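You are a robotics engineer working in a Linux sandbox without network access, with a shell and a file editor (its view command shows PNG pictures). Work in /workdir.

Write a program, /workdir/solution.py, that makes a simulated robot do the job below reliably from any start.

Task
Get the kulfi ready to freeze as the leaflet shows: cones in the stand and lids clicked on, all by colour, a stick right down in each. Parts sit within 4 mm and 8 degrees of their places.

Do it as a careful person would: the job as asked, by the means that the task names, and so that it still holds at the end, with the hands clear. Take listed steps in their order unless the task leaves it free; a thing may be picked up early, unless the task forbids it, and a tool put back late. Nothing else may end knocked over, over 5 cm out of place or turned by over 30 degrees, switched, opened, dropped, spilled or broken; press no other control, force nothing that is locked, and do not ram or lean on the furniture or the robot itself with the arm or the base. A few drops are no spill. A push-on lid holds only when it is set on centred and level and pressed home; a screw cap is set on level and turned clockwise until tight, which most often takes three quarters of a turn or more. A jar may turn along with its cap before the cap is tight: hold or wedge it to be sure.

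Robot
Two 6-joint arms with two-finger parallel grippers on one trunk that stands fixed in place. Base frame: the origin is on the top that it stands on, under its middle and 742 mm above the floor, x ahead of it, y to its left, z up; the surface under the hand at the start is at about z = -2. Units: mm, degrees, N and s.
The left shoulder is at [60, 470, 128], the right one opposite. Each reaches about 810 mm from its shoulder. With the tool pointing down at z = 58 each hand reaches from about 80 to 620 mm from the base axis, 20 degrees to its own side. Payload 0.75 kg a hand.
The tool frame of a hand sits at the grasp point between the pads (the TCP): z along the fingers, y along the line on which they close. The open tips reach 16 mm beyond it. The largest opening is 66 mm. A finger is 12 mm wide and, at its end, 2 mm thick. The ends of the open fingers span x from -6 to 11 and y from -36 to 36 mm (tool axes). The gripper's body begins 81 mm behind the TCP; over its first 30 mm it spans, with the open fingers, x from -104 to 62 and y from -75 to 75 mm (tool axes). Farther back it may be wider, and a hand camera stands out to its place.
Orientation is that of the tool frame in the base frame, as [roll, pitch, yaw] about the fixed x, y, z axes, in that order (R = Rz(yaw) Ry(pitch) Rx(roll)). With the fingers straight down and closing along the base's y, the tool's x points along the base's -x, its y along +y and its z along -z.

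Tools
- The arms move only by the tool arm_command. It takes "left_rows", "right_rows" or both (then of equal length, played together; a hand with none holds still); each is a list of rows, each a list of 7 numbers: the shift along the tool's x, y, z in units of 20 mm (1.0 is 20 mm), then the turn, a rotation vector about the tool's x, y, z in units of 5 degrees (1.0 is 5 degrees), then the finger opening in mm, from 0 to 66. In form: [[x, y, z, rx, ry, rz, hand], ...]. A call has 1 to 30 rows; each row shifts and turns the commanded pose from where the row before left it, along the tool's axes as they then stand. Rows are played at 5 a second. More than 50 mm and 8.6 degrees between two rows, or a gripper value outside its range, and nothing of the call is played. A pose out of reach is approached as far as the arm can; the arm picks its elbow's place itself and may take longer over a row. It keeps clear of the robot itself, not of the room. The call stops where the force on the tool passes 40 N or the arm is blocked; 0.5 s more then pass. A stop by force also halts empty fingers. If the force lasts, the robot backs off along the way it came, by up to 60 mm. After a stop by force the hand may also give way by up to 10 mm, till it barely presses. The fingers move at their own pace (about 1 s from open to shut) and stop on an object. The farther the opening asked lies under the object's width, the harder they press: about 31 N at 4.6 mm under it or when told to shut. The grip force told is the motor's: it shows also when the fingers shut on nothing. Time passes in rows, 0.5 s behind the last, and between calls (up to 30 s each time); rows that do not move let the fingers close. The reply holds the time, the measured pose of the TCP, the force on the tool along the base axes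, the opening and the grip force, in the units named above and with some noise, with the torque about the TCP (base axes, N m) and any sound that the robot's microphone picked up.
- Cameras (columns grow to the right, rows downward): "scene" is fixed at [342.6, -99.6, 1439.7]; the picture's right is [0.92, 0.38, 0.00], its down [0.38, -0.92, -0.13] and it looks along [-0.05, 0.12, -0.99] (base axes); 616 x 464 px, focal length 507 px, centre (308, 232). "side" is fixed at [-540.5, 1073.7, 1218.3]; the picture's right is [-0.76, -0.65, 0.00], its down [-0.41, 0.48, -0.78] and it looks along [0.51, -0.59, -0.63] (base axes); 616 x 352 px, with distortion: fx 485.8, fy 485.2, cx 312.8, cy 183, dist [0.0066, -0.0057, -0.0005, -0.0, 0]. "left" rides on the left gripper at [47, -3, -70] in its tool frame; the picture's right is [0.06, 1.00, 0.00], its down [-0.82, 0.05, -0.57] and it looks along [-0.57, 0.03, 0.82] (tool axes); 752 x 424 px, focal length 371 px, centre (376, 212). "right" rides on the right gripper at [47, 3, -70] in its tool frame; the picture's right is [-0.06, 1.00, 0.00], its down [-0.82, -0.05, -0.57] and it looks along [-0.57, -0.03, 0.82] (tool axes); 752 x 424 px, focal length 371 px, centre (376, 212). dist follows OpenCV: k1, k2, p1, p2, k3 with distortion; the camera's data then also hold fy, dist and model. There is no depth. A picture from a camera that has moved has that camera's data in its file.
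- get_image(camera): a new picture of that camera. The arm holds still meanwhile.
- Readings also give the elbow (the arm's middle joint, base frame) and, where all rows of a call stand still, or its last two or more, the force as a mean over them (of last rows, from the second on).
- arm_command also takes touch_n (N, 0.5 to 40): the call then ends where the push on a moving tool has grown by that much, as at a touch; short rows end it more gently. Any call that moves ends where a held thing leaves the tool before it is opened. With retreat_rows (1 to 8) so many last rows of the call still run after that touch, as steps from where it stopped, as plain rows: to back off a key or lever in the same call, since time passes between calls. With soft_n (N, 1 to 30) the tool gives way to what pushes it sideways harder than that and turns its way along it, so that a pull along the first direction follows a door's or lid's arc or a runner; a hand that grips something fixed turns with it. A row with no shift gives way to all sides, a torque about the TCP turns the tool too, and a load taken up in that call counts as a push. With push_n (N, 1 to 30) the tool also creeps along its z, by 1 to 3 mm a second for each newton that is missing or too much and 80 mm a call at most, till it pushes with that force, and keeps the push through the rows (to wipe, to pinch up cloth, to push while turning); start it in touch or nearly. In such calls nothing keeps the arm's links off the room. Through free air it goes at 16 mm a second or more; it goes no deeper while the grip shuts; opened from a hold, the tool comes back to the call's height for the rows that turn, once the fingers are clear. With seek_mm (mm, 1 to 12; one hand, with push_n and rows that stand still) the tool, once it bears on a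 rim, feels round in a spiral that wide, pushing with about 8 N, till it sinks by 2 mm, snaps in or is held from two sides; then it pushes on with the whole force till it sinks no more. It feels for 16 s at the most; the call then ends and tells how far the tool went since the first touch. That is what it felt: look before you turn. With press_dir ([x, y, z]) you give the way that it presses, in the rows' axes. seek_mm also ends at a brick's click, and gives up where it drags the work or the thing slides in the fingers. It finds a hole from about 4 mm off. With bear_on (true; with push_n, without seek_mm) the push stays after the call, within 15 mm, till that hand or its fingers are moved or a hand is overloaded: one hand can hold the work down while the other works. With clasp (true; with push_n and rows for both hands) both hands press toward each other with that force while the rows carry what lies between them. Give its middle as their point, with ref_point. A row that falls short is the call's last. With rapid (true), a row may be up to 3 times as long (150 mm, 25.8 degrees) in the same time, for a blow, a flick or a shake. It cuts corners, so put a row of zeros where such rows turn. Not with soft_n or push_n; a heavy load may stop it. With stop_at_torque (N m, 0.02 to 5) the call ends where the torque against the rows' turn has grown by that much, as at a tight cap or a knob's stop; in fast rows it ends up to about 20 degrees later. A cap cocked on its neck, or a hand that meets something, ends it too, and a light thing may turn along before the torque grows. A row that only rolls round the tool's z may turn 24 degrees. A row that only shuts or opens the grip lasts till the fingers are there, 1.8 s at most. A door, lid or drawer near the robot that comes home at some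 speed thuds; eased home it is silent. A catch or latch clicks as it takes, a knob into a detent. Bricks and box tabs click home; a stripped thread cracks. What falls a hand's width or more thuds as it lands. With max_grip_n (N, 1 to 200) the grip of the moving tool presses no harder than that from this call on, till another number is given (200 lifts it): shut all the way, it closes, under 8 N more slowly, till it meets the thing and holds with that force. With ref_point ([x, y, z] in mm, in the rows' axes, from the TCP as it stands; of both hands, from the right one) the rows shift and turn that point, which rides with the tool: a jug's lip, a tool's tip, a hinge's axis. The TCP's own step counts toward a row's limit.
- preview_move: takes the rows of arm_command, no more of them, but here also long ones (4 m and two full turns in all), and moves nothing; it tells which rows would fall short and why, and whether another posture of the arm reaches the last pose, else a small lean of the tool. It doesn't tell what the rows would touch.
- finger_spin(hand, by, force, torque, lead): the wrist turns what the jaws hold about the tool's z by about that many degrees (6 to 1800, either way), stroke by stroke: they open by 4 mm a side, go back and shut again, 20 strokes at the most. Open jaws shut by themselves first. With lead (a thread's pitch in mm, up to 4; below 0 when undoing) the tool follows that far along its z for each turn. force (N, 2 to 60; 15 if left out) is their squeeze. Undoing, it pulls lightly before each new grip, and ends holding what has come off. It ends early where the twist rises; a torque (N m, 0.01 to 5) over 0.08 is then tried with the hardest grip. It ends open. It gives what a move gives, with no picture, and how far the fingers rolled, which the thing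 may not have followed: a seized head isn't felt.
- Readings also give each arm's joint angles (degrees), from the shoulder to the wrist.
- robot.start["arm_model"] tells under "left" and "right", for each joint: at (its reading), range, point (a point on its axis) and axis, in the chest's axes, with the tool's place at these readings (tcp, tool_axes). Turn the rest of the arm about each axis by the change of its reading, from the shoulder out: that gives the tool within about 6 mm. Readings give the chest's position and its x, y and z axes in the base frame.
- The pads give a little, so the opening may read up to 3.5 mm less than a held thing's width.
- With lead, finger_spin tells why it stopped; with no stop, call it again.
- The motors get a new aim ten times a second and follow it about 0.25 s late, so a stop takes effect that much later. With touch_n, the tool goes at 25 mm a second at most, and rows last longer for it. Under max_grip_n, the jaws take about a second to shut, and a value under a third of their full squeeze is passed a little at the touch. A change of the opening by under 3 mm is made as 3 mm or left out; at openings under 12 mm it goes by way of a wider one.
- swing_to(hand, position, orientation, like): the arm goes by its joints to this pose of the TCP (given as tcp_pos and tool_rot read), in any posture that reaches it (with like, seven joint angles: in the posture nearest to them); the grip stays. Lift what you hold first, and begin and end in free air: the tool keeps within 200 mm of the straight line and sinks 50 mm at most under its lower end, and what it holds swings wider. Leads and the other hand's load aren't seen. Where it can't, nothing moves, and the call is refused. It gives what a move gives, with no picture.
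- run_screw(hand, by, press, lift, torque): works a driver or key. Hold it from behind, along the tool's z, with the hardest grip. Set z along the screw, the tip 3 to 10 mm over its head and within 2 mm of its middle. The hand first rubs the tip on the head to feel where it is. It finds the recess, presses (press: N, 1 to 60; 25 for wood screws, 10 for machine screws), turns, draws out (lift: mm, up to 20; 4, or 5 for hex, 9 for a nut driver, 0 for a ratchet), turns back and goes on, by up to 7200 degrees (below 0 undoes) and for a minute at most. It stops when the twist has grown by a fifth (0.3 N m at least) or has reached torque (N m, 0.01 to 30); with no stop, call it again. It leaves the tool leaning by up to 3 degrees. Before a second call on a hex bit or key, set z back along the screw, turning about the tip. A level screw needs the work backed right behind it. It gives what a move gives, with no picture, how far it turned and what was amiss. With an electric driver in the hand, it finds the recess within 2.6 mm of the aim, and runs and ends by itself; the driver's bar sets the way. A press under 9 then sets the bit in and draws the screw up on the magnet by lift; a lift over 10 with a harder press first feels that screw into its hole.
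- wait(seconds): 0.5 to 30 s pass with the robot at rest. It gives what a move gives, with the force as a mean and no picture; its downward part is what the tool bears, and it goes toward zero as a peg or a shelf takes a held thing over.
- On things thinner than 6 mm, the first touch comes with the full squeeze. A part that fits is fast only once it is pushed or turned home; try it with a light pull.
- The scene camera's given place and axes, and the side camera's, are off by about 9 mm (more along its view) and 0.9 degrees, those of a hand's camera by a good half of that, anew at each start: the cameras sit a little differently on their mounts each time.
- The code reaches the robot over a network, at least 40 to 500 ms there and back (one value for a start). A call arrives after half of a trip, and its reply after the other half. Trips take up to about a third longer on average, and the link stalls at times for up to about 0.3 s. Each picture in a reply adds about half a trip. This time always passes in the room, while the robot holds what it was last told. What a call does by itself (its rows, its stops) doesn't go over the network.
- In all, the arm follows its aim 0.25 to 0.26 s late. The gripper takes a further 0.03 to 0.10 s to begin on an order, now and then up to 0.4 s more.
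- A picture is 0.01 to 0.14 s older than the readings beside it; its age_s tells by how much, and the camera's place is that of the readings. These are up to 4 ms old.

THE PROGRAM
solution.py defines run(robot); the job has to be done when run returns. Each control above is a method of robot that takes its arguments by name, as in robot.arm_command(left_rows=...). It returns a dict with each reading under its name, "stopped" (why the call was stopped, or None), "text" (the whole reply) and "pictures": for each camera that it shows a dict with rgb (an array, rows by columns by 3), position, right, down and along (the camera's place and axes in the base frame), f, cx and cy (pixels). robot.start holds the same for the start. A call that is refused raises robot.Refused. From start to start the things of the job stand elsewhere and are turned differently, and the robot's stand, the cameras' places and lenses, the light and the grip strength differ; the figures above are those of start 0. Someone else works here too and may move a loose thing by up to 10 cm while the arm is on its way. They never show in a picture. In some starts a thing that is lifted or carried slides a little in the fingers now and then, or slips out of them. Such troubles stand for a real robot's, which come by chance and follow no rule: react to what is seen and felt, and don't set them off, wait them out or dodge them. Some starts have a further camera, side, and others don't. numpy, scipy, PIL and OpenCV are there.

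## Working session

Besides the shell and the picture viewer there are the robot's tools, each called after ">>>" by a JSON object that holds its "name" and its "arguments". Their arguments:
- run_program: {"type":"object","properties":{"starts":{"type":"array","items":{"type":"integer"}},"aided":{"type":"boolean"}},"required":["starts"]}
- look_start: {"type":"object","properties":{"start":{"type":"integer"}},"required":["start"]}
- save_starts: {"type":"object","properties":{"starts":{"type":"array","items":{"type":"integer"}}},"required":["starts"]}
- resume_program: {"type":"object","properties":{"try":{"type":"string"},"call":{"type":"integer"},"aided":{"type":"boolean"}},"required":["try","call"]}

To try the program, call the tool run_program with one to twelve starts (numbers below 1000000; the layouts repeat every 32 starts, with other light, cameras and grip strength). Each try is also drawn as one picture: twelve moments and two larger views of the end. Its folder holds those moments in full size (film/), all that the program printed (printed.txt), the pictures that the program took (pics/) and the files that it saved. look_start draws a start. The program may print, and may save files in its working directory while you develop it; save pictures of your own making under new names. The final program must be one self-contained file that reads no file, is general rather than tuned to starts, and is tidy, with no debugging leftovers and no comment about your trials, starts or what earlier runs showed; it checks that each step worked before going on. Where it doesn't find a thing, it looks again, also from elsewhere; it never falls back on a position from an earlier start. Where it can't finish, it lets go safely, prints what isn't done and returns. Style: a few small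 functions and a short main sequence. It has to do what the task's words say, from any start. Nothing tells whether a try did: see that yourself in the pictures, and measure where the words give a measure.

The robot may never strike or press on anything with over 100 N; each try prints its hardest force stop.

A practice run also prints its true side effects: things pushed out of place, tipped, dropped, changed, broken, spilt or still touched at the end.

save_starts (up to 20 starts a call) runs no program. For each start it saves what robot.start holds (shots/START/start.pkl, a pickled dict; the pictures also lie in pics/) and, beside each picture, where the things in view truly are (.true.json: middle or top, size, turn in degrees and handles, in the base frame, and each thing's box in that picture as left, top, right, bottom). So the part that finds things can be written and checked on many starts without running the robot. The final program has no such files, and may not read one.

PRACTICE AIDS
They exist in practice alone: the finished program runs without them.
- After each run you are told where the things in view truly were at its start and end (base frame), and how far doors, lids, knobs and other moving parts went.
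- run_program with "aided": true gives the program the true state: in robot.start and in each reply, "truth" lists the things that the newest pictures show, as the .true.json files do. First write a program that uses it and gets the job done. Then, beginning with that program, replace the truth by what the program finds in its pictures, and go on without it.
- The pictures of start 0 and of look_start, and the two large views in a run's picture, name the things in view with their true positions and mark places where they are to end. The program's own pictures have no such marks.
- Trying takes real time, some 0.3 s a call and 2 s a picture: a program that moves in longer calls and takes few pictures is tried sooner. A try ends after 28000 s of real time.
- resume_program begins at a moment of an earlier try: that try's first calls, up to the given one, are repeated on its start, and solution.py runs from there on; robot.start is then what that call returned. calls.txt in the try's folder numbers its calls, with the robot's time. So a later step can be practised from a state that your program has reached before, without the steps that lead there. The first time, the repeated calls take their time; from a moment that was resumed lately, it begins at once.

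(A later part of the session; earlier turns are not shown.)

View /tmp/m.png

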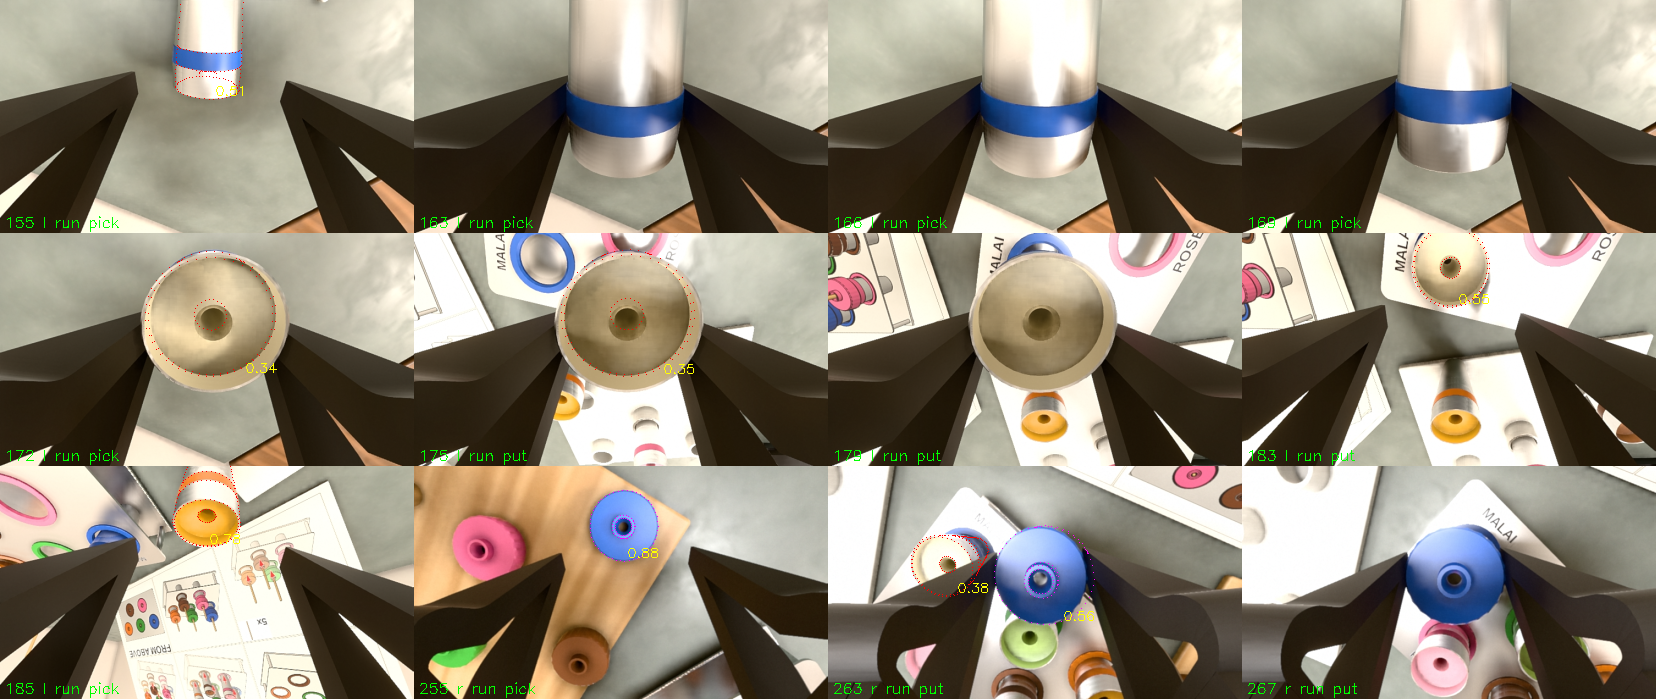

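```bash
cd /workdir && ls && cat mk.sh && wc -l src/*.py dev/*.py && cat src/a_geo.py src/b_vis.py
```

```text
dev
mk.sh
pics
runs
shots
solution.py
src
start0
#!/bin/bash
# mk.sh [experiment] : development build; mk.sh final : clean build
cd /workdir
if [ "$1" = final ]; then cat src/*.py > solution.py; else cat src/*.py $1 dev/hook.py > solution.py; fi
python -c "import solution" && wc -l solution.py
  122 src/a_geo.py
  209 src/b_vis.py
  252 src/c_arm.py
   74 src/d_job.py
   21 dev/a1.py
   24 dev/a2.py
   22 dev/base.py
   43 dev/cal0.py
   44 dev/cal1.py
   20 dev/e1.py
   25 dev/e2.py
   51 dev/e3.py
   12 dev/e4.py
   50 dev/hook.py
   47 dev/kin.py
    5 dev/ld.py
   88 dev/mock.py
   13 dev/mont.py
   12 dev/mounts.py
   32 dev/off.py
   66 dev/pnp0.py
   22 dev/prof.py
   27 dev/rob.py
   18 dev/show.py
    9 dev/t1.py
   15 dev/t2.py
   44 dev/t3.py
   18 dev/t4.py
   13 dev/t5.py
    5 dev/t6.py
   20 dev/t7.py
   16 dev/truth.py
   36 dev/vis0.py
   19 dev/x1.py
   64 dev/x2.py
 1558 total
"""Kulfi job: cones into the stand, lids clicked on, a stick down in each, all by colour."""
from dataclasses import dataclass, replace
from itertools import combinations

import cv2
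import numpy as np
from scipy.optimize import linear_sum_assignment
from scipy.spatial.distance import cdist
from scipy.spatial.transform import Rotation

# ---------------------------------------------------------------- geometry (mm, degrees)

X, Y, Z = np.eye(3)
inv = np.linalg.inv


def norm(v):
    return np.linalg.norm(v, axis=-1)


def unit(v):
    return v / np.maximum(norm(v), 1e-9)[..., None]


def shift(p):
    """Pose (or stack of poses) that moves by p."""
    p = np.asarray(p, float)
    pose = np.tile(np.eye(4), p.shape[:-1] + (1, 1))
    pose[..., :3, 3] = p
    return pose


def turn(axis, angle):
    """Pose (or stack of poses) that turns about axis 0, 1 or 2."""
    a, i, j = np.radians(angle), (axis + 1) % 3, (axis + 2) % 3
    pose = np.tile(np.eye(4), np.shape(a) + (1, 1))
    pose[..., i, i] = pose[..., j, j] = np.cos(a)
    pose[..., j, i], pose[..., i, j] = np.sin(a), -np.sin(a)
    return pose


def to_pose(step):
    """Pose of a shift and a rotation vector."""
    step = np.array(step, float)
    pose = shift(step[..., :3])
    pose[..., :3, :3] = Rotation.from_rotvec(step[..., 3:], degrees=True).as_matrix()
    return pose


def to_step(pose):
    spin = Rotation.from_matrix(pose[..., :3, :3]).as_rotvec(degrees=True)
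    return np.concatenate([pose[..., :3, 3], spin], -1)


def apply(pose, points):
    points = np.asarray(points, float)
    if points.ndim == 1:
        return pose[..., :3, :3] @ points + pose[..., :3, 3]
    return points @ np.swapaxes(pose[..., :3, :3], -1, -2) + pose[..., None, :3, 3]


def along(axis, origin):
    """Pose with its z on the axis and its y level."""
    z = unit(axis)
    return shift(origin) @ turn(2, heading(z)) @ turn(1, np.degrees(np.arccos(np.clip(z[..., 2], -1, 1))))


def heading(v):
    return np.degrees(np.arctan2(v[..., 1], v[..., 0]))


def lean(pose):
    return np.degrees(np.arccos(np.clip(pose[..., 2, 2], -1, 1)))


def grid(*axes):
    return [a.ravel() for a in np.meshgrid(*axes, indexing="ij")]


# ---------------------------------------------------------------- arm model

LOW = np.array([-175, -104, 22, -175, 12, -175.0])
HIGH = np.array([175, 70, 160, 175, 126, 175.0])
UPPER_ARM, CRANK, FOREARM, HAND = 305.85, 11.23, 300.0, 199.75
DROOP = np.array([0, 0.5, 0.55, 0, 0, 0])
# Expected size of an arm's errors: camera mount, joint zeros, footing, give under gravity.
ERROR_SIZE = np.r_[6, 6, 6, 0.4, 0.4, 0.4, 2, 1.5, 1.5, 3, 3, 3, 4, 4, 3, 0.4, 0.4, 0.05, 0.3, 0.5, 0.5]


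def forward(q):
    """Elbow, wrist and tool poses, seen from the shoulder."""
    q = np.moveaxis(q, -1, 0)
    elbow = turn(2, q[0]) @ turn(1, q[1] + CRANK) @ shift(UPPER_ARM * Z)
    wrist = elbow @ turn(1, q[2] - CRANK) @ shift(FOREARM * Z)
    return elbow, wrist, wrist @ turn(2, q[3]) @ turn(1, q[4]) @ turn(2, q[5]) @ shift(HAND * Z)


def inverse(tool):
    """Joint angles for tool poses seen from the shoulder; out of reach, the elbow is under its limit."""
    wrist = apply(tool, -HAND * Z)
    cos = np.clip((norm(wrist) ** 2 - UPPER_ARM ** 2 - FOREARM ** 2) / (2 * UPPER_ARM * FOREARM), -1, 1)
    bend = np.arccos(cos)
    upper = np.arctan2(norm(wrist[..., :2]), wrist[..., 2]) - np.arctan2(FOREARM * np.sin(bend), UPPER_ARM + FOREARM * cos)
    m = turn(1, -np.degrees(upper + bend)) @ turn(2, -heading(wrist)) @ tool
    q = [np.radians(heading(wrist)), upper, bend, np.arctan2(m[..., 1, 2], m[..., 0, 2]),
         np.arccos(np.clip(m[..., 2, 2], -1, 1)), np.arctan2(m[..., 2, 1], -m[..., 2, 0])]
    return np.degrees(np.stack(q, -1)) + [0, -CRANK, CRANK, 0, 0, 0]


def joint_error(q, errors):
    """How far the links truly stand from the motors' readings."""
    a = np.radians(np.moveaxis(q, -1, 0))
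    sin, cos = np.sin(a[1] + a[2]), np.cos(a[1] + a[2])
    elbow = 3.5 * sin + 0.7 * (cos * np.cos(a[3]) * np.sin(a[4]) + sin * np.cos(a[4]))
    load = [0 * sin, elbow + 5.9 * np.sin(a[1] + 0.2) - 5, elbow - 3.5, -0.7 * sin * np.sin(a[3]) * np.sin(a[4]),
            0.7 * (cos * np.sin(a[4]) + sin * np.cos(a[3]) * np.cos(a[4])), 0 * sin]
    return errors[6:12] + np.stack(load, -1) * np.r_[0, errors[17:], 0]


def friction(q):
    """How far short of its command each joint stops."""
    return np.array([0.13, 0.88, 0.25, 0.13, 0.25, 0.1]) + np.maximum(q, -30) * [0, 0.01, 0, 0, 0, 0]


def solve(residual, sizes, rounds=4):
    """Values of about the given sizes that make the residual small, heeding outliers little."""
    x, steps = np.zeros(len(sizes)), np.eye(len(sizes))
    for _ in range(rounds):
        r = residual(x * sizes)
        slope = np.array([(residual((x + 1e-3 * step) * sizes) - r) / 1e-3 for step in steps])
        weight = 1 / (1 + (r / max(1, 2 * np.median(np.abs(np.r_[r, 0])))) ** 2)
        x -= np.linalg.solve(slope * weight @ slope.T + steps, slope * weight @ r + x)
    return x * sizes


# ---------------------------------------------------------------- the parts

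HUES = {"blue": -139, "pink": -18, "green": 118, "brown": 21, "orange": 23}
FILLING_HUES = [43, -2, 74, 23, 39]
HOLES = dict(zip(HUES, np.array([[-77.5, 32.4, 0], [-38.75, -32.4, 0], [0, 32.4, 0], [38.75, -32.4, 0], [77.5, 32.4, 0]])))
STAND_SIZE = np.array([230, 150, 54.0])
PROFILES = {  # round the outside of each turned part, from below: radius, height, whether a line shows there
    "ring": [(40, -1.5, 0), (25.1, -1.5, 1), (25, 0, 0), (19.3, 0, 0), (18.6, -3.5, 0), (20, -3.5, 0)],
    "cone": [(0, 0, 0), (12.2, 0, 1), (18.4, 60.7, 1), (19.4, 69.7, 1), (20.1, 85, 0), (19.2, 85, 1), (19, 77, 0),
             (5.6, 77, 1), (5, 72, 0)],
    "lid": [(0, 0, 0), (23.8, 0, 1), (23.4, 15.8, 1), (7.7, 15.8, 1), (7.5, 22, 1), (5.5, 22, 1), (4, 17, 0)],
    "stick": [(0, 0, 0), (2.1, 0, 0), (3, 2, 0), (3, 133, 0), (2.1, 135, 0), (0, 135, 0)],
    "sleeve": [(20, 0, 0), (8, 0, 1), (8, 32, 1), (4, 32, 1), (4, 31, 0)],
}
ROUND = turn(2, np.arange(3.75, 360, 7.5))[:, :3, 0]
MIDDLE = {"stand": 0, "ring": 0, "cone": 70, "lid": 11, "stick": 67.5, "sleeve": 32}


@dataclass(eq=False)
class Thing:
    kind: str
    colour: str
    pose: np.ndarray
    support: float = 0.0  # the share of its outline that the pictures bear out
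    sunk: float = 0.0  # how much of its height is hidden in what it stands in

    @property
    def middle(self):
        return apply(self.pose, MIDDLE[self.kind] * Z)

    @property
    def filling_up(self):
        return self.kind == "cone" and lean(self.pose) < 45


def outline(kind, eye):
    """Places and directions of the edges of a part, seen from eye, all in its own frame."""
    if kind == "stand":
        return np.concatenate([outline("ring", eye - hole) + np.r_[hole, 0, 0, 0] for hole in HOLES.values()])
    r, z, line = np.array(PROFILES[kind], float).T
    dr, dz = np.diff(r), np.diff(z)
    out = apply(turn(2, heading(eye)), ROUND)
    facing = dz[:, None] * (out @ eye - r[:-1, None]) - (dr * (eye[2] - z[:-1]))[:, None] > 0
    edges = []
    for i in range(1, len(r) - 1):
        convex = dr[i - 1] * dz[i] > dz[i - 1] * dr[i]
        seen = (facing[i - 1] != facing[i]) & convex | facing[i - 1] & facing[i] & bool(line[i])
        edges.append(np.c_[r[i] * out + z[i] * Z, np.cross(Z, out)][seen][::2 if 4 < r[i] < 10 else 1])
    for i in np.flatnonzero(dz > 5):
        cos = (r[i] + dr[i] / dz[i] * (eye[2] - z[i])) / max(norm(eye[:2]), 1e-6)
        for sign in (-1, 1) if abs(cos) < 1 else ():
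            ends = np.outer(r[i:i + 2], turn(2, heading(eye) + sign * np.degrees(np.arccos(cos)))[:3, 0]) + np.outer(z[i:i + 2], Z)
            edges.append([[*p, *unit(ends[1] - ends[0])] for p in np.linspace(*ends, int(dz[i] / 3) + 2)[1:-1]])
    return np.concatenate(edges)


# ---------------------------------------------------------------- pictures

OPPONENT = np.float32([[0.25, 0.25, 0.25], [1, -0.5, -0.5], [0, 0.866, -0.866]])
LOOSE = np.array([5, 5, 5, 4, 4, 4.0])  # how far a fit may shift and turn a thing


def sample(image, pixels):
    if not pixels.size:
        return np.zeros(pixels.shape[:2] + image.shape[2:])
    return cv2.remap(image, np.float32(pixels), None, cv2.INTER_LINEAR, borderValue=(np.nan,) * 3)


class View:
    """A hand camera's picture in brightness and two colour axes, with the fingers blanked."""

    def __init__(self, picture, camera, tool, opening):
        self.rgb, self.camera, self.eye = picture["rgb"], camera, camera[:3, 3]
        self.f, self.centre = picture["f"], np.array([picture["cx"], picture["cy"]]) - 0.5
        self.image = cv2.GaussianBlur(np.float32(self.rgb), (0, 0), 0.7) @ OPPONENT.T
        dark = np.uint8(cv2.blur(self.rgb, (3, 3)).max(2) < 75)
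        fingers = np.zeros_like(dark)
        for side in (-1, 1):
            corners = [[x, side * (opening / 2 + y), z] for z, wide, thick in ((19, 9, 6), (-25, 15, 30), (-45, 18, 48))
                       for x in (-wide, wide) for y in (-3, thick)]
            cv2.fillConvexPoly(fingers, cv2.convexHull(np.int32(self.project(apply(tool, corners)))), 1)
        self.image[cv2.dilate(fingers & dark, np.ones((5, 5), np.uint8)) > 0] = np.nan
        gx, gy = (cv2.Sobel(self.image, -1, *order, scale=1 / 8) for order in ((1, 0), (0, 1)))
        xx, xy, yy = (gx * gx).sum(2), (gx * gy).sum(2), (gy * gy).sum(2)
        self.grain = np.dstack([xx - yy, 2 * xy]) / (xx + yy + 12)[..., None]  # edge direction, as a doubled angle

    def project(self, points, shifts=None):
        """Pixels of the points; with shifts, of each point under each shift."""
        local = (points - self.eye) @ self.camera[:3, :3]
        x, y, z = local.T if shifts is None else np.float32(local).T[..., None] + np.float32(shifts @ self.camera[:3, :3]).T[:, None]
        scale = self.f / np.maximum(z, 1)
        return np.stack([x * scale + float(self.centre[0]), y * scale + float(self.centre[1])], -1)

    def paint(self, thing, shifts):
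        """Picture values round the thing's coloured face."""
        (r0, z0, _), (r1, z1, _) = PROFILES[thing.kind][6:8] if thing.filling_up else PROFILES[thing.kind][2:4]
        points = apply(thing.pose, ROUND[::3] * (r0 + r1) / 2 + Z * (z0 + z1) / 2)
        normals = unit(ROUND[::3] * (z1 - z0) - Z * (r1 - r0)) @ thing.pose[:3, :3].T
        return sample(self.image, self.project(points[(unit(self.eye - points) * normals).sum(1) > 0.2], shifts))

    def expect(self, thing):
        """The thing's edge points in the room, and their normals in the picture."""
        edges = outline(thing.kind, apply(inv(thing.pose), self.eye))
        edges = edges[edges[:, 2] > thing.sunk] if thing.sunk else edges
        points, ahead = apply(thing.pose, edges[:, :3]), apply(thing.pose, edges[:, :3] + edges[:, 3:])
        return points, unit(self.project(ahead) - self.project(points))[:, ::-1] * [1, -1]

    def agreement(self, pixels, normals):
        """1 where an edge with that normal runs, about 0 elsewhere, nan out of sight."""
        grain, (nx, ny) = sample(self.grain, pixels), normals.T[..., None]
        return grain[..., 0] * (nx * nx - ny * ny) + grain[..., 1] * 2 * nx * ny

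    def match(self, thing, reach, offset):
        """Edge points with the pixels and normals of the edges found near them, and how many were in sight."""
        points, normals = self.expect(thing)
        pixels, steps = self.project(points) + offset, np.arange(-reach - 1, reach + 1.1, 0.5)
        lines = pixels[:, None] + normals[:, None] * steps[:, None]
        strip, agree = sample(self.image, lines), self.agreement(lines, normals)[:, 2:-2]
        slope = norm(strip[:, 2:] - strip[:, :-2])
        a, b, c = slope[:, :-2], slope[:, 1:-1], slope[:, 2:]
        merit = np.where((b >= a) & (b > c) & (agree > 0.2), np.sqrt(b) / (1 + (2 * steps[2:-2] / reach) ** 2), 0)
        found = np.flatnonzero(merit.any(1))
        best = found, merit.argmax(1)[found]
        peak = steps[2:-2][best[1]] + (a - c)[best] / (a - 2 * b + c)[best] / 4
        return points[found], pixels[found] + normals[found] * peak[:, None], normals[found], np.isfinite(agree).all(1).sum()


def fit(thing, views, freedom, reaches=(6, 4, 3, 2)):
    """The thing, moved to where its outline lies on the edges in the views; each view may be a little off."""
    thing, offsets = replace(thing), np.zeros((len(views), 2))
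    start, pivot = thing.pose, shift(thing.middle)

    def misses(x):
        moved = pivot @ to_pose(x[:6]) @ inv(pivot) @ start @ inv(thing.pose)
        return np.concatenate([((view.project(apply(moved, points)) + offset - pixels) * normals).sum(1) / 0.6
                               for view, offset, (points, pixels, normals, _) in zip(views, x[6:].reshape(-1, 2), matches)])

    for reach in reaches:
        matches = [view.match(thing, reach, offset) for view, offset in zip(views, offsets)]
        x = solve(misses, np.r_[freedom, [1.0 * (len(views) > 1)] * offsets.size])
        thing.support = np.sum(np.abs(misses(x)) < 1.7) / (sum(match[3] for match in matches) + 15)
        thing.pose, offsets = pivot @ to_pose(x[:6]) @ inv(pivot) @ start, x[6:].reshape(-1, 2)
    return thing


def sweep(thing, views, half):
    """The thing, slid level by up to half to the places where the views show its outline with a colour in it."""
    ticks = np.arange(-half, half + 0.1, 1 if half < 20 else 2)
    shifts, score = np.c_[*grid(ticks, ticks, 0)], np.zeros((len(ticks), len(ticks)))
    light, a, b = np.concatenate([view.paint(thing, shifts) for view in views]).T
    coloured = thing.filling_up | ((a * a + b * b > (10 + 0.2 * light) ** 2).sum(1) > 0.4 * np.isfinite(light).sum(1))
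    if not coloured.any():
        return []
    agree = np.concatenate([view.agreement(view.project(points[::2], shifts[coloured]), normals[::2])
                            for view in views for points, normals in [view.expect(thing)]])
    score.flat[coloured] = np.nansum(agree, 0) / (np.isfinite(agree).sum(0) + 20)
    peaks = np.flatnonzero((score == cv2.dilate(score, np.ones((9, 9)))) & (score > 0.1))
    return [replace(thing, pose=shift(shifts[i]) @ thing.pose, support=score.flat[i]) for i in peaks]


def shade(thing, views):
    """Brightness, strength and hue of the colour that the views show on the thing."""
    values = np.concatenate([view.paint(thing, np.zeros((1, 3)))[:, 0] for view in views])
    colour = np.nanmedian(np.r_[values, [[0, 0, 0]]], 0)
    return colour[0], norm(colour[1:]), heading(colour[1:])


def distinct(things, gap):
    """The things, the clearest first, without those that lie within gap of a clearer one."""
    kept = []
    for thing in sorted(things, key=lambda thing: -thing.support)[:150]:
        if all(norm(thing.middle - other.middle) > gap for other in kept):
            kept.append(thing)
    return kept


def search(rests, views, centre, half, freedom=LOOSE):
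    """What the views show within half of the centre, lying about like one of the rests; the clearest first."""
    count = int(np.ceil(half / 36))
    ticks = (np.arange(count) * 2 + 1) * half / count - half
    rough = [thing for tile in np.c_[*grid(ticks, ticks, 0)] + centre for rest in rests for thing in
             sweep(replace(rest, pose=shift((tile - rest.middle) * [1, 1, 0]) @ rest.pose), views, half / count + 1)]
    return distinct([fit(thing, views, freedom) for thing in distinct(rough, 3)[:5 * count]], 25)


def find_stand(view, near, half):
    """The stand, from at least two of the rings whose hues can't be mistaken."""
    rings = [replace(ring, colour=colour) for ring in search([Thing("ring", None, shift(near))], [view], near, half + 85)
             for colour in ("blue", "pink", "green") if ring.support > 0.5 and abs(shade(ring, [view])[2] - HUES[colour]) < 22]
    stands = []
    for a, b in combinations(rings[:4], 2):
        holes, pixels = [HOLES[a.colour], HOLES[b.colour]], view.project(np.array([a.middle, b.middle]))
        pose = shift(a.middle) @ turn(2, heading(b.middle - a.middle) - heading(holes[1] - holes[0])) @ shift(-holes[0])
        x = solve(lambda x: (view.project(apply(pose @ to_pose(x), holes)) - pixels).ravel(), 2 * LOOSE)
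        stands.append(fit(Thing("stand", None, pose @ to_pose(x)), [view], 2 * LOOSE, (6, 5, 4, 3, 2)))
    return max((stand for stand in stands if stand.support > 0.75), key=lambda stand: stand.support, default=None)
```

```bash
cd /workdir && cat src/c_arm.py src/d_job.py
```

```text
# ---------------------------------------------------------------- keeping clear

BLOCKED = 1000  # the cost of a posture that can't be taken
BODY = np.array([[x, y, -101, 20] for x, y in [(0, -55), (0, -30), (0, 0), (0, 30), (0, 55), (30, 0)]]
                + [[x, y, -100, 22] for x in (-32, -58, -84) for y in (-10, 10)]
                + [[51, 0, -77, 15], [-60, 0, -130, 35], [0, 0, -140, 42], [0, 0, -200, 42]], float)


def hand_balls(opening):
    """Balls (x, y, z, radius) in the tool frame that fill the hand, the fingertips first."""
    finger = [(3, 1, 13, 3), (3, 3, 5, 4.5), (3, 5, -5, 6), (3, 8, -18, 9), (2, 12, -36, 13), (0, 17, -62, 19)]
    return np.r_[[[a * x, b * (opening / 2 + y), z, r] for x, y, z, r in finger for a in (-1, 1) for b in (-1, 1)], BODY]


def bulk(kind):
    """Radius and height of a part."""
    return np.max(PROFILES[kind][1:], 0)[:2]


def outside(*excess):
    """Signed distance from a box, given how far a point lies beyond each pair of its faces."""
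    return norm(np.maximum(np.stack(excess, -1), 0)) + np.minimum(np.max(excess, 0), 0)


class Room:
    """What is known of the work place."""

    def __init__(self):
        self.stand, self.things, self.surveyed = None, [], False

    @property
    def table(self):
        return self.stand.pose[2, 3] - STAND_SIZE[2] if self.stand else 0

    def parts_gap(self, points, ignore=()):
        gap = np.full(points.shape[:-1], 300.0) if self.surveyed else points[..., 2] - 135
        for thing in self.things:
            if thing not in ignore:
                local, (radius, height) = apply(inv(thing.pose), points), bulk(thing.kind)
                gap = np.minimum(gap, outside(norm(local[..., :2]) - radius, np.abs(local[..., 2] - height / 2) - height / 2))
        if self.stand and self.stand not in ignore:
            local = apply(shift(STAND_SIZE * Z / 2) @ inv(self.stand.pose), points)
            gap = np.minimum(gap, outside(*np.moveaxis(np.abs(local) - STAND_SIZE / 2, -1, 0)))
        return gap

    def gap(self, balls, ignore):
        """Free space round each ball. The leaflet stands somewhere behind a slope, which therefore counts softly."""
        x, y, z, r = np.moveaxis(balls, -1, 0)
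        table = z - self.table + np.where(r > 14, -12, 12)
        pole, wall = np.hypot(x, y) - 50, y + 565
        feet = np.minimum(outside(np.hypot(x - 60, np.abs(y) - 470) - 75, z - 150), outside(x - 150, 372 - np.abs(y), z - 15))
        leaflet = outside(0.88 * (490 - x) + 0.47 * z, np.abs(y) - 240, z - 290) - r
        hard = np.min([self.parts_gap(balls[..., :3], ignore), table, pole, wall, feet], 0) - r
        return np.minimum(hard, np.maximum(leaflet, leaflet / 5 + 12))


# ---------------------------------------------------------------- moving an arm

PARK = np.array([0, -50, 115, 0, 100, 0.0])
OPEN = 66.0


class Trouble(Exception):
    """A step went wrong in a way that a fresh look and a new try may mend."""


class Arm:
    def __init__(self, robot, hand, room):
        self.robot, self.hand, self.room, self.other = robot, hand, room, None
        self.side = 1 if hand == "left" else -1
        self.shoulder = np.array([60, 470 * self.side, 128.0])
        self.errors, self.opening, self.held, self.hold = np.zeros(len(ERROR_SIZE)), OPEN, None, None
        self.note(robot.start)
        self.aim = self.q - DROOP
        picture = robot.start["pictures"][hand]
        camera = shift(picture["position"])
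        camera[:3, :3] = np.c_[picture["right"], picture["down"], picture["along"]]
        self.mount = to_pose(to_step(inv(self.tool) @ camera))

    def note(self, reply):
        self.reply, self.width = reply, reply[self.hand + "_grip_width"]
        roll, pitch, yaw = reply[self.hand + "_tool_rot"]
        self.q = inverse(shift(reply[self.hand + "_tcp_pos"] - self.shoulder) @ turn(2, yaw) @ turn(1, pitch) @ turn(0, roll))
        if self.held:
            self.held.pose = self.tool @ self.hold

    def links(self, q, errors=None):
        """Where elbow, wrist and tool truly are at these joint readings."""
        errors = self.errors if errors is None else errors
        foot = shift(self.shoulder) @ to_pose(np.r_[errors[12:17], 0])
        return [foot @ pose for pose in forward(q + joint_error(q, errors))]

    def joints(self, tool):
        q = inverse(inv(shift(self.shoulder) @ to_pose(np.r_[self.errors[12:17], 0])) @ tool)
        return q - joint_error(q - joint_error(q, self.errors), self.errors)

    @property
    def tool(self):
        return self.links(self.q)[2]

    @property
    def lens(self):
        return self.mount @ to_pose(self.errors[:6])

    def balls(self, q, opening):
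        elbow, wrist, tool = self.links(q)
        hand = hand_balls(opening)
        if self.held:
            radius, height = bulk(self.held.kind)
            size = min(radius, 8)
            spin, z = grid(np.arange(0, 360, 60 if radius > size else 360), np.linspace(size, height - size, int(height / 18) + 1))
            hand = np.r_[hand, np.c_[apply(self.hold, turn(2, spin)[:, :3, 0] * (radius - size) + np.outer(z, Z)), 0 * z + size]]
        forearm = np.linspace(elbow[..., :3, 3], wrist[..., :3, 3], 6, False, axis=-2)
        centres, radii = np.concatenate([apply(tool, hand[:, :3]), forearm], -2), np.r_[hand[:, 3], 55, 50, 35, 35, 35, 35]
        return np.concatenate([centres, np.broadcast_to(radii[:, None], centres[..., :1].shape)], -1)

    def clearance(self, q, opening=None, ignore=()):
        balls = self.balls(q, self.width if opening is None else opening)
        gap = self.room.gap(balls, [self.held, *ignore])
        others = self.other.balls(self.other.q, self.other.width)
        apart = (cdist(balls.reshape(-1, 4)[:, :3], others[:, :3]) - others[:, 3]).min(1).reshape(gap.shape)
        folded = norm(forward(q)[1][..., :2, 3]) - 160
        return np.minimum(np.minimum(gap, apart - balls[..., 3] - 15).min(-1), folded)

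    def cost(self, q, opening=None, ignore=()):
        """How awkward postures are: near joint limits, near obstacles, or twisted."""
        margin = np.minimum(q - LOW, HIGH - q).min(-1)
        cost, able = np.full(len(q), 3.0 * BLOCKED), margin > 0
        if able.any():
            gap = self.clearance(q[able], opening, ignore)
            cost[able] = (BLOCKED * (gap < 0) + 120 * np.exp(-np.maximum(gap, -10) / 7)
                          + 20 * np.exp(-margin[able] / 8) + np.abs(q[able, 3]) / 8)
        return cost

    def play(self, path, still=1, **options):
        """Follow joint readings, commanding each joint beyond its friction."""
        path = np.reshape(path, (-1, 6))
        ways = np.clip(np.diff(np.r_[[self.q], path], axis=0) / 0.06, -1, 1)
        aims = np.r_[[self.aim], path - DROOP + friction(path) * ways]
        self.send(np.r_[aims, aims[[-1] * still]], **options)

    def send(self, aims, **options):
        poses = forward(aims)[2]
        rows = np.c_[to_step(inv(poses[:-1]) @ poses[1:]) / [20, 20, 20, 5, 5, 5], np.full(len(aims) - 1, self.opening)]
        for first in range(0, len(rows), 30):
            self.note(self.robot.arm_command(**{self.hand + "_rows": rows[first:first + 30].round(5).tolist()}, **options))
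            self.aim = aims[:first + 31][-1]
            if self.reply["stopped"]:
                self.aim = self.q.copy()
                raise Trouble(f"the {self.hand} arm was stopped: {self.reply['stopped']}")
        self.aim = self.q - DROOP + np.clip(self.aim - self.q + DROOP, -friction(self.q), friction(self.q))

    def grip(self, opening, **options):
        self.opening = opening
        self.play([], 2, **options)

    def slide(self, tool, pace=10, **options):
        """Move the tool straight to a pose."""
        step = to_step(inv(self.tool) @ tool)
        count = int(max(norm(step[:3]) / pace, norm(step[3:]) / 4)) + 1
        path = self.joints(self.tool @ to_pose(np.outer(np.arange(1, count + 1) / count, step)))
        self.play(np.clip(path, LOW - 4, HIGH), **options)

    def route(self, goal):
        """A short, clear way through joint space."""
        random, share = np.random.default_rng(0), np.linspace(0, 1, 41)[:, None]
        best = -np.inf, None
        for spread in (0, 3, 6, 10, 15, 20, 30):
            count = 16 if spread else 1
            bends = random.normal([0, -1, -0.3, 0, 1, 0], [0.4, 0.6, 0.8, 0.5, 0.8, 0.8], (2, count, 1, 6)) * spread
            paths = (self.q + share * (goal - self.q) + bends[0] * np.minimum(share / 0.15, (1 - share) / 0.85)
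                     + bends[1] * np.minimum(share / 0.85, (1 - share) / 0.15))
            paths = np.clip(paths, np.minimum(LOW, self.q), np.maximum(HIGH, self.q))
            gap, places = self.clearance(paths), forward(paths)[2][..., :3, 3]
            need = np.minimum(*(gap[:, [end]] - 3 + 0.15 * norm(places - places[:, [end]]) for end in (0, -1)))
            spare = np.minimum((gap - np.minimum(need, 25)).min(1), 0) - norm(np.diff(places, axis=1)).sum(1) / 1e4
            best = max(best, (spare.max(), paths[spare.argmax()]), key=lambda entry: entry[0])
            if best[0] > -1:
                break
        if best[0] < -20:
            raise Trouble(f"the {self.hand} arm finds no clear way")
        return best[1]

    def travel(self, goal):
        path = self.route(goal)
        poses = forward(path)[2]
        steps = to_step(inv(poses[:-1]) @ poses[1:])
        rows = np.r_[0, np.cumsum(np.maximum(norm(steps[:, :3]) / 28, norm(steps[:, 3:]) / 6))]
        marks = np.linspace(0, rows[-1], int(rows[-1]) + 2)[1:]
        marks = np.r_[marks[0] / 3, marks[:-1], rows[-1] - marks[0] / 3, rows[-1]]
        self.play(np.transpose([np.interp(marks, rows, joint) for joint in path.T]))

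    def look(self):
        picture = self.robot.get_image(camera=self.hand)["pictures"][self.hand]
        return View(picture, self.tool @ self.lens, self.tool, self.width)

    def viewpoints(self, target, distance, way, slant, roll):
        """Postures that show the target above the fingers, from that compass way, slant and roll."""
        eye = shift(target) @ turn(2, way) @ turn(1, slant) @ shift(np.multiply.outer(distance, Z))
        return self.joints(eye @ turn(2, roll) @ turn(0, 180) @ turn(1, 22) @ shift(-self.lens[:3, 3]))

    def go_best(self, q, cost):
        cost = cost + self.cost(q) + norm(q - self.q) / 20
        if cost.min() >= BLOCKED:
            raise Trouble(f"the {self.hand} arm has no room there")
        self.travel(q[cost.argmin()])

    def look_at(self, target, distance, slant=30, way=None):
        """A view of the target from about that slant, and from about that compass way if one is given."""
        ways, slants, rolls = grid(np.arange(0, 360, 15), slant + np.array([-12, 0, 12]), np.arange(-180, 180, 30))
        astray = 0 if way is None else np.abs((ways - way + 180) % 360 - 180) / 2
        self.go_best(self.viewpoints(target, distance, ways, slants, rolls), astray + np.abs(slants - slant) / 2 + np.abs(rolls) / 15)
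        return self.look()


# ---------------------------------------------------------------- learning the arms' errors

def spot_stand(arm):
    for x, y in [(330, -40), (330, 60), (330, -140), (240, -40), (420, -40), (330, 0)]:
        stand = find_stand(arm.look_at([x, y, 50], 340), np.array([x, y, 50.0]), 130)
        if stand:
            return replace(stand, pose=shift(stand.pose[:3, 3]) @ turn(2, heading(stand.pose[:3, 0])))
    raise Trouble("the stand isn't to be seen")


def fit_errors(arm, sightings, stand, freedom):
    """Set the arm's errors so that its sightings of the stand agree; gives the stand's pose and each one's miss."""
    q, seen = map(np.array, zip(*sightings))

    def misses(x):
        return to_step(inv(stand @ to_pose(np.r_[x[-4:-1], 0, 0, x[-1]])) @ arm.links(q, x[:-4])[2] @ arm.mount @ to_pose(x[:6]) @ seen)

    x = solve(lambda x: (misses(x) / [0.5, 0.5, 0.5, 0.25, 0.25, 0.12]).ravel(), np.r_[ERROR_SIZE, freedom], 12)
    arm.errors = x[:-4]
    return stand @ to_pose(np.r_[x[-4:-1], 0, 0, x[-1]]), misses(x)


def calibrate(arm, freedom):
    """Look at the stand from all round, to learn where the hand and its camera truly are."""
    random, sightings, stand = np.random.default_rng(1), [], arm.room.stand
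    for twist in np.linspace(-165, 165, 12):
        q = arm.viewpoints(stand.pose[:3, 3], *random.uniform([200, 0, 10, 0], [330, 360, 50, 360], (300, 4)).T)
        alike = sum(25 * np.exp(-norm(q[:, :5] - old[:5]) / 25) for old, _ in sightings)
        arm.go_best(q, np.abs(q[:, 5] - twist) + alike - np.abs(q[:, 3]) / 8)
        view = arm.look()
        seen = find_stand(view, stand.pose[:3, 3], 70)
        if seen:
            sightings.append((arm.q, inv(view.camera) @ seen.pose))
    stand.pose, misses = fit_errors(arm, sightings, stand.pose, freedom)
    return sightings, misses


# ---------------------------------------------------------------- finding the parts

SLEEVE = 32
SURVEY = [(220, 170), (430, 170), (430, 360), (330, 290), (240, 360)]


def rests(kind, table):
    """The ways in which a loose part may lie: flat on tray, board or table, tipped over, or leaning on an edge."""
    if kind == "stick":
        return [Thing(kind, None, shift((table + 10) * Z), sunk=SLEEVE)]
    height, step, tilt = (12.2, 12, 84.5) if kind == "cone" else (8, 60, 18)
    tipped = shift((table + height) * Z) @ turn(2, np.arange(0, 360, step)) @ turn(1, tilt)
    return [Thing(kind, None, pose) for pose in [shift((table + 10) * Z), shift(table * Z), *tipped]]


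def refind(thing, views, half=12, freedom=LOOSE, least=0.5):
    found = search([thing], views, thing.middle, half, freedom)
    return found[0] if found and found[0].support > least else None


def name_colours(things, shades):
    """Give each thing the colour that suits it; of the two alike in hue, brown is darker and orange stronger."""
    costs = [np.abs((np.array(FILLING_HUES if thing.filling_up else [*HUES.values()]) - hue + 180) % 360 - 180) / 8
             + [0, 0, 0, light / 30, -strength / 30] - 15 * thing.support for thing, (light, strength, hue) in zip(things, shades)]
    return [replace(things[i], colour=[*HUES][k]) for i, k in zip(*linear_sum_assignment(costs))]


def survey(arm, kinds):
    room, centre = arm.room, np.array([330, 280 * arm.side, 0])
    views = [arm.look_at([x, y * arm.side, 40], 340, 25) for x, y in SURVEY]
    for kind in kinds:
        sure, shades = [], []
        for thing in search(rests(kind, room.table), views, centre, 260):
            if thing.support > (0.55 if len(sure) >= 5 else 0.35):
                view = arm.look_at(thing.middle, 260, 30)
                thing = refind(thing, [view])
                if thing:
                    sure.append(thing), shades.append(shade(thing, [view, *views]))
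        room.things += name_colours(sure, shades)


# ---------------------------------------------------------------- handling the parts

PAD = 8  # the middle of the grip lies so far beyond the TCP
GRIP_AT = {"cone": 70, "lid": 11.5, "stick": 120}
GAPE = {"cone": 62, "lid": 66, "stick": 26}
SEAT = {"cone": -51, "lid": 22, "stick": -45}  # the foot of a part in its place, above the rings
HOVER = {"cone": 65, "lid": 22, "stick": 100}


def holds(kind, tilt, spin):
    """Tool poses in the frame of the part that is gripped."""
    return shift(GRIP_AT[kind] * Z) @ turn(2, spin) @ turn(1, 180 + tilt) @ shift(-PAD * Z)


def place_of(room, kind, colour):
    return shift(apply(room.stand.pose, HOLES[colour] + SEAT[kind] * Z))


def choose_grasp(arm, thing):
    """The tool pose from which the thing is best taken, so that it can also be set in its place."""
    kind, tilts, spins = thing.kind, np.arange(-60, 61, 5), np.arange(0, 360, 15)
    tilt, spin = grid(tilts, spins)
    take = along(thing.pose[:3, 2], thing.pose[:3, 3]) @ holds(kind, tilt, spin)
    put = place_of(arm.room, kind, thing.colour) @ holds(kind, tilt, spin)
    mates = [other for other in arm.room.things if other.colour == thing.colour and other.sunk]
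    cost = sum(arm.cost(arm.joints(tool), GAPE[kind], [thing]) for tool in (take, take @ shift(-60 * Z), shift(50 * Z) @ take))
    later = sum(arm.cost(arm.joints(tool), GAPE[kind] - 8, mates) for tool in (put, shift((HOVER[kind] + 15) * Z) @ put))
    cost += np.repeat(later.reshape(len(tilts), -1).min(1), len(spins)) + np.abs(tilt) / 2 + 150 * np.abs(take[:, 2, 1]) ** 2
    if cost.min() >= BLOCKED:
        raise Trouble("there is no room to take it")
    return take[cost.argmin()], tilt[cost.argmin()], cost.min()
```

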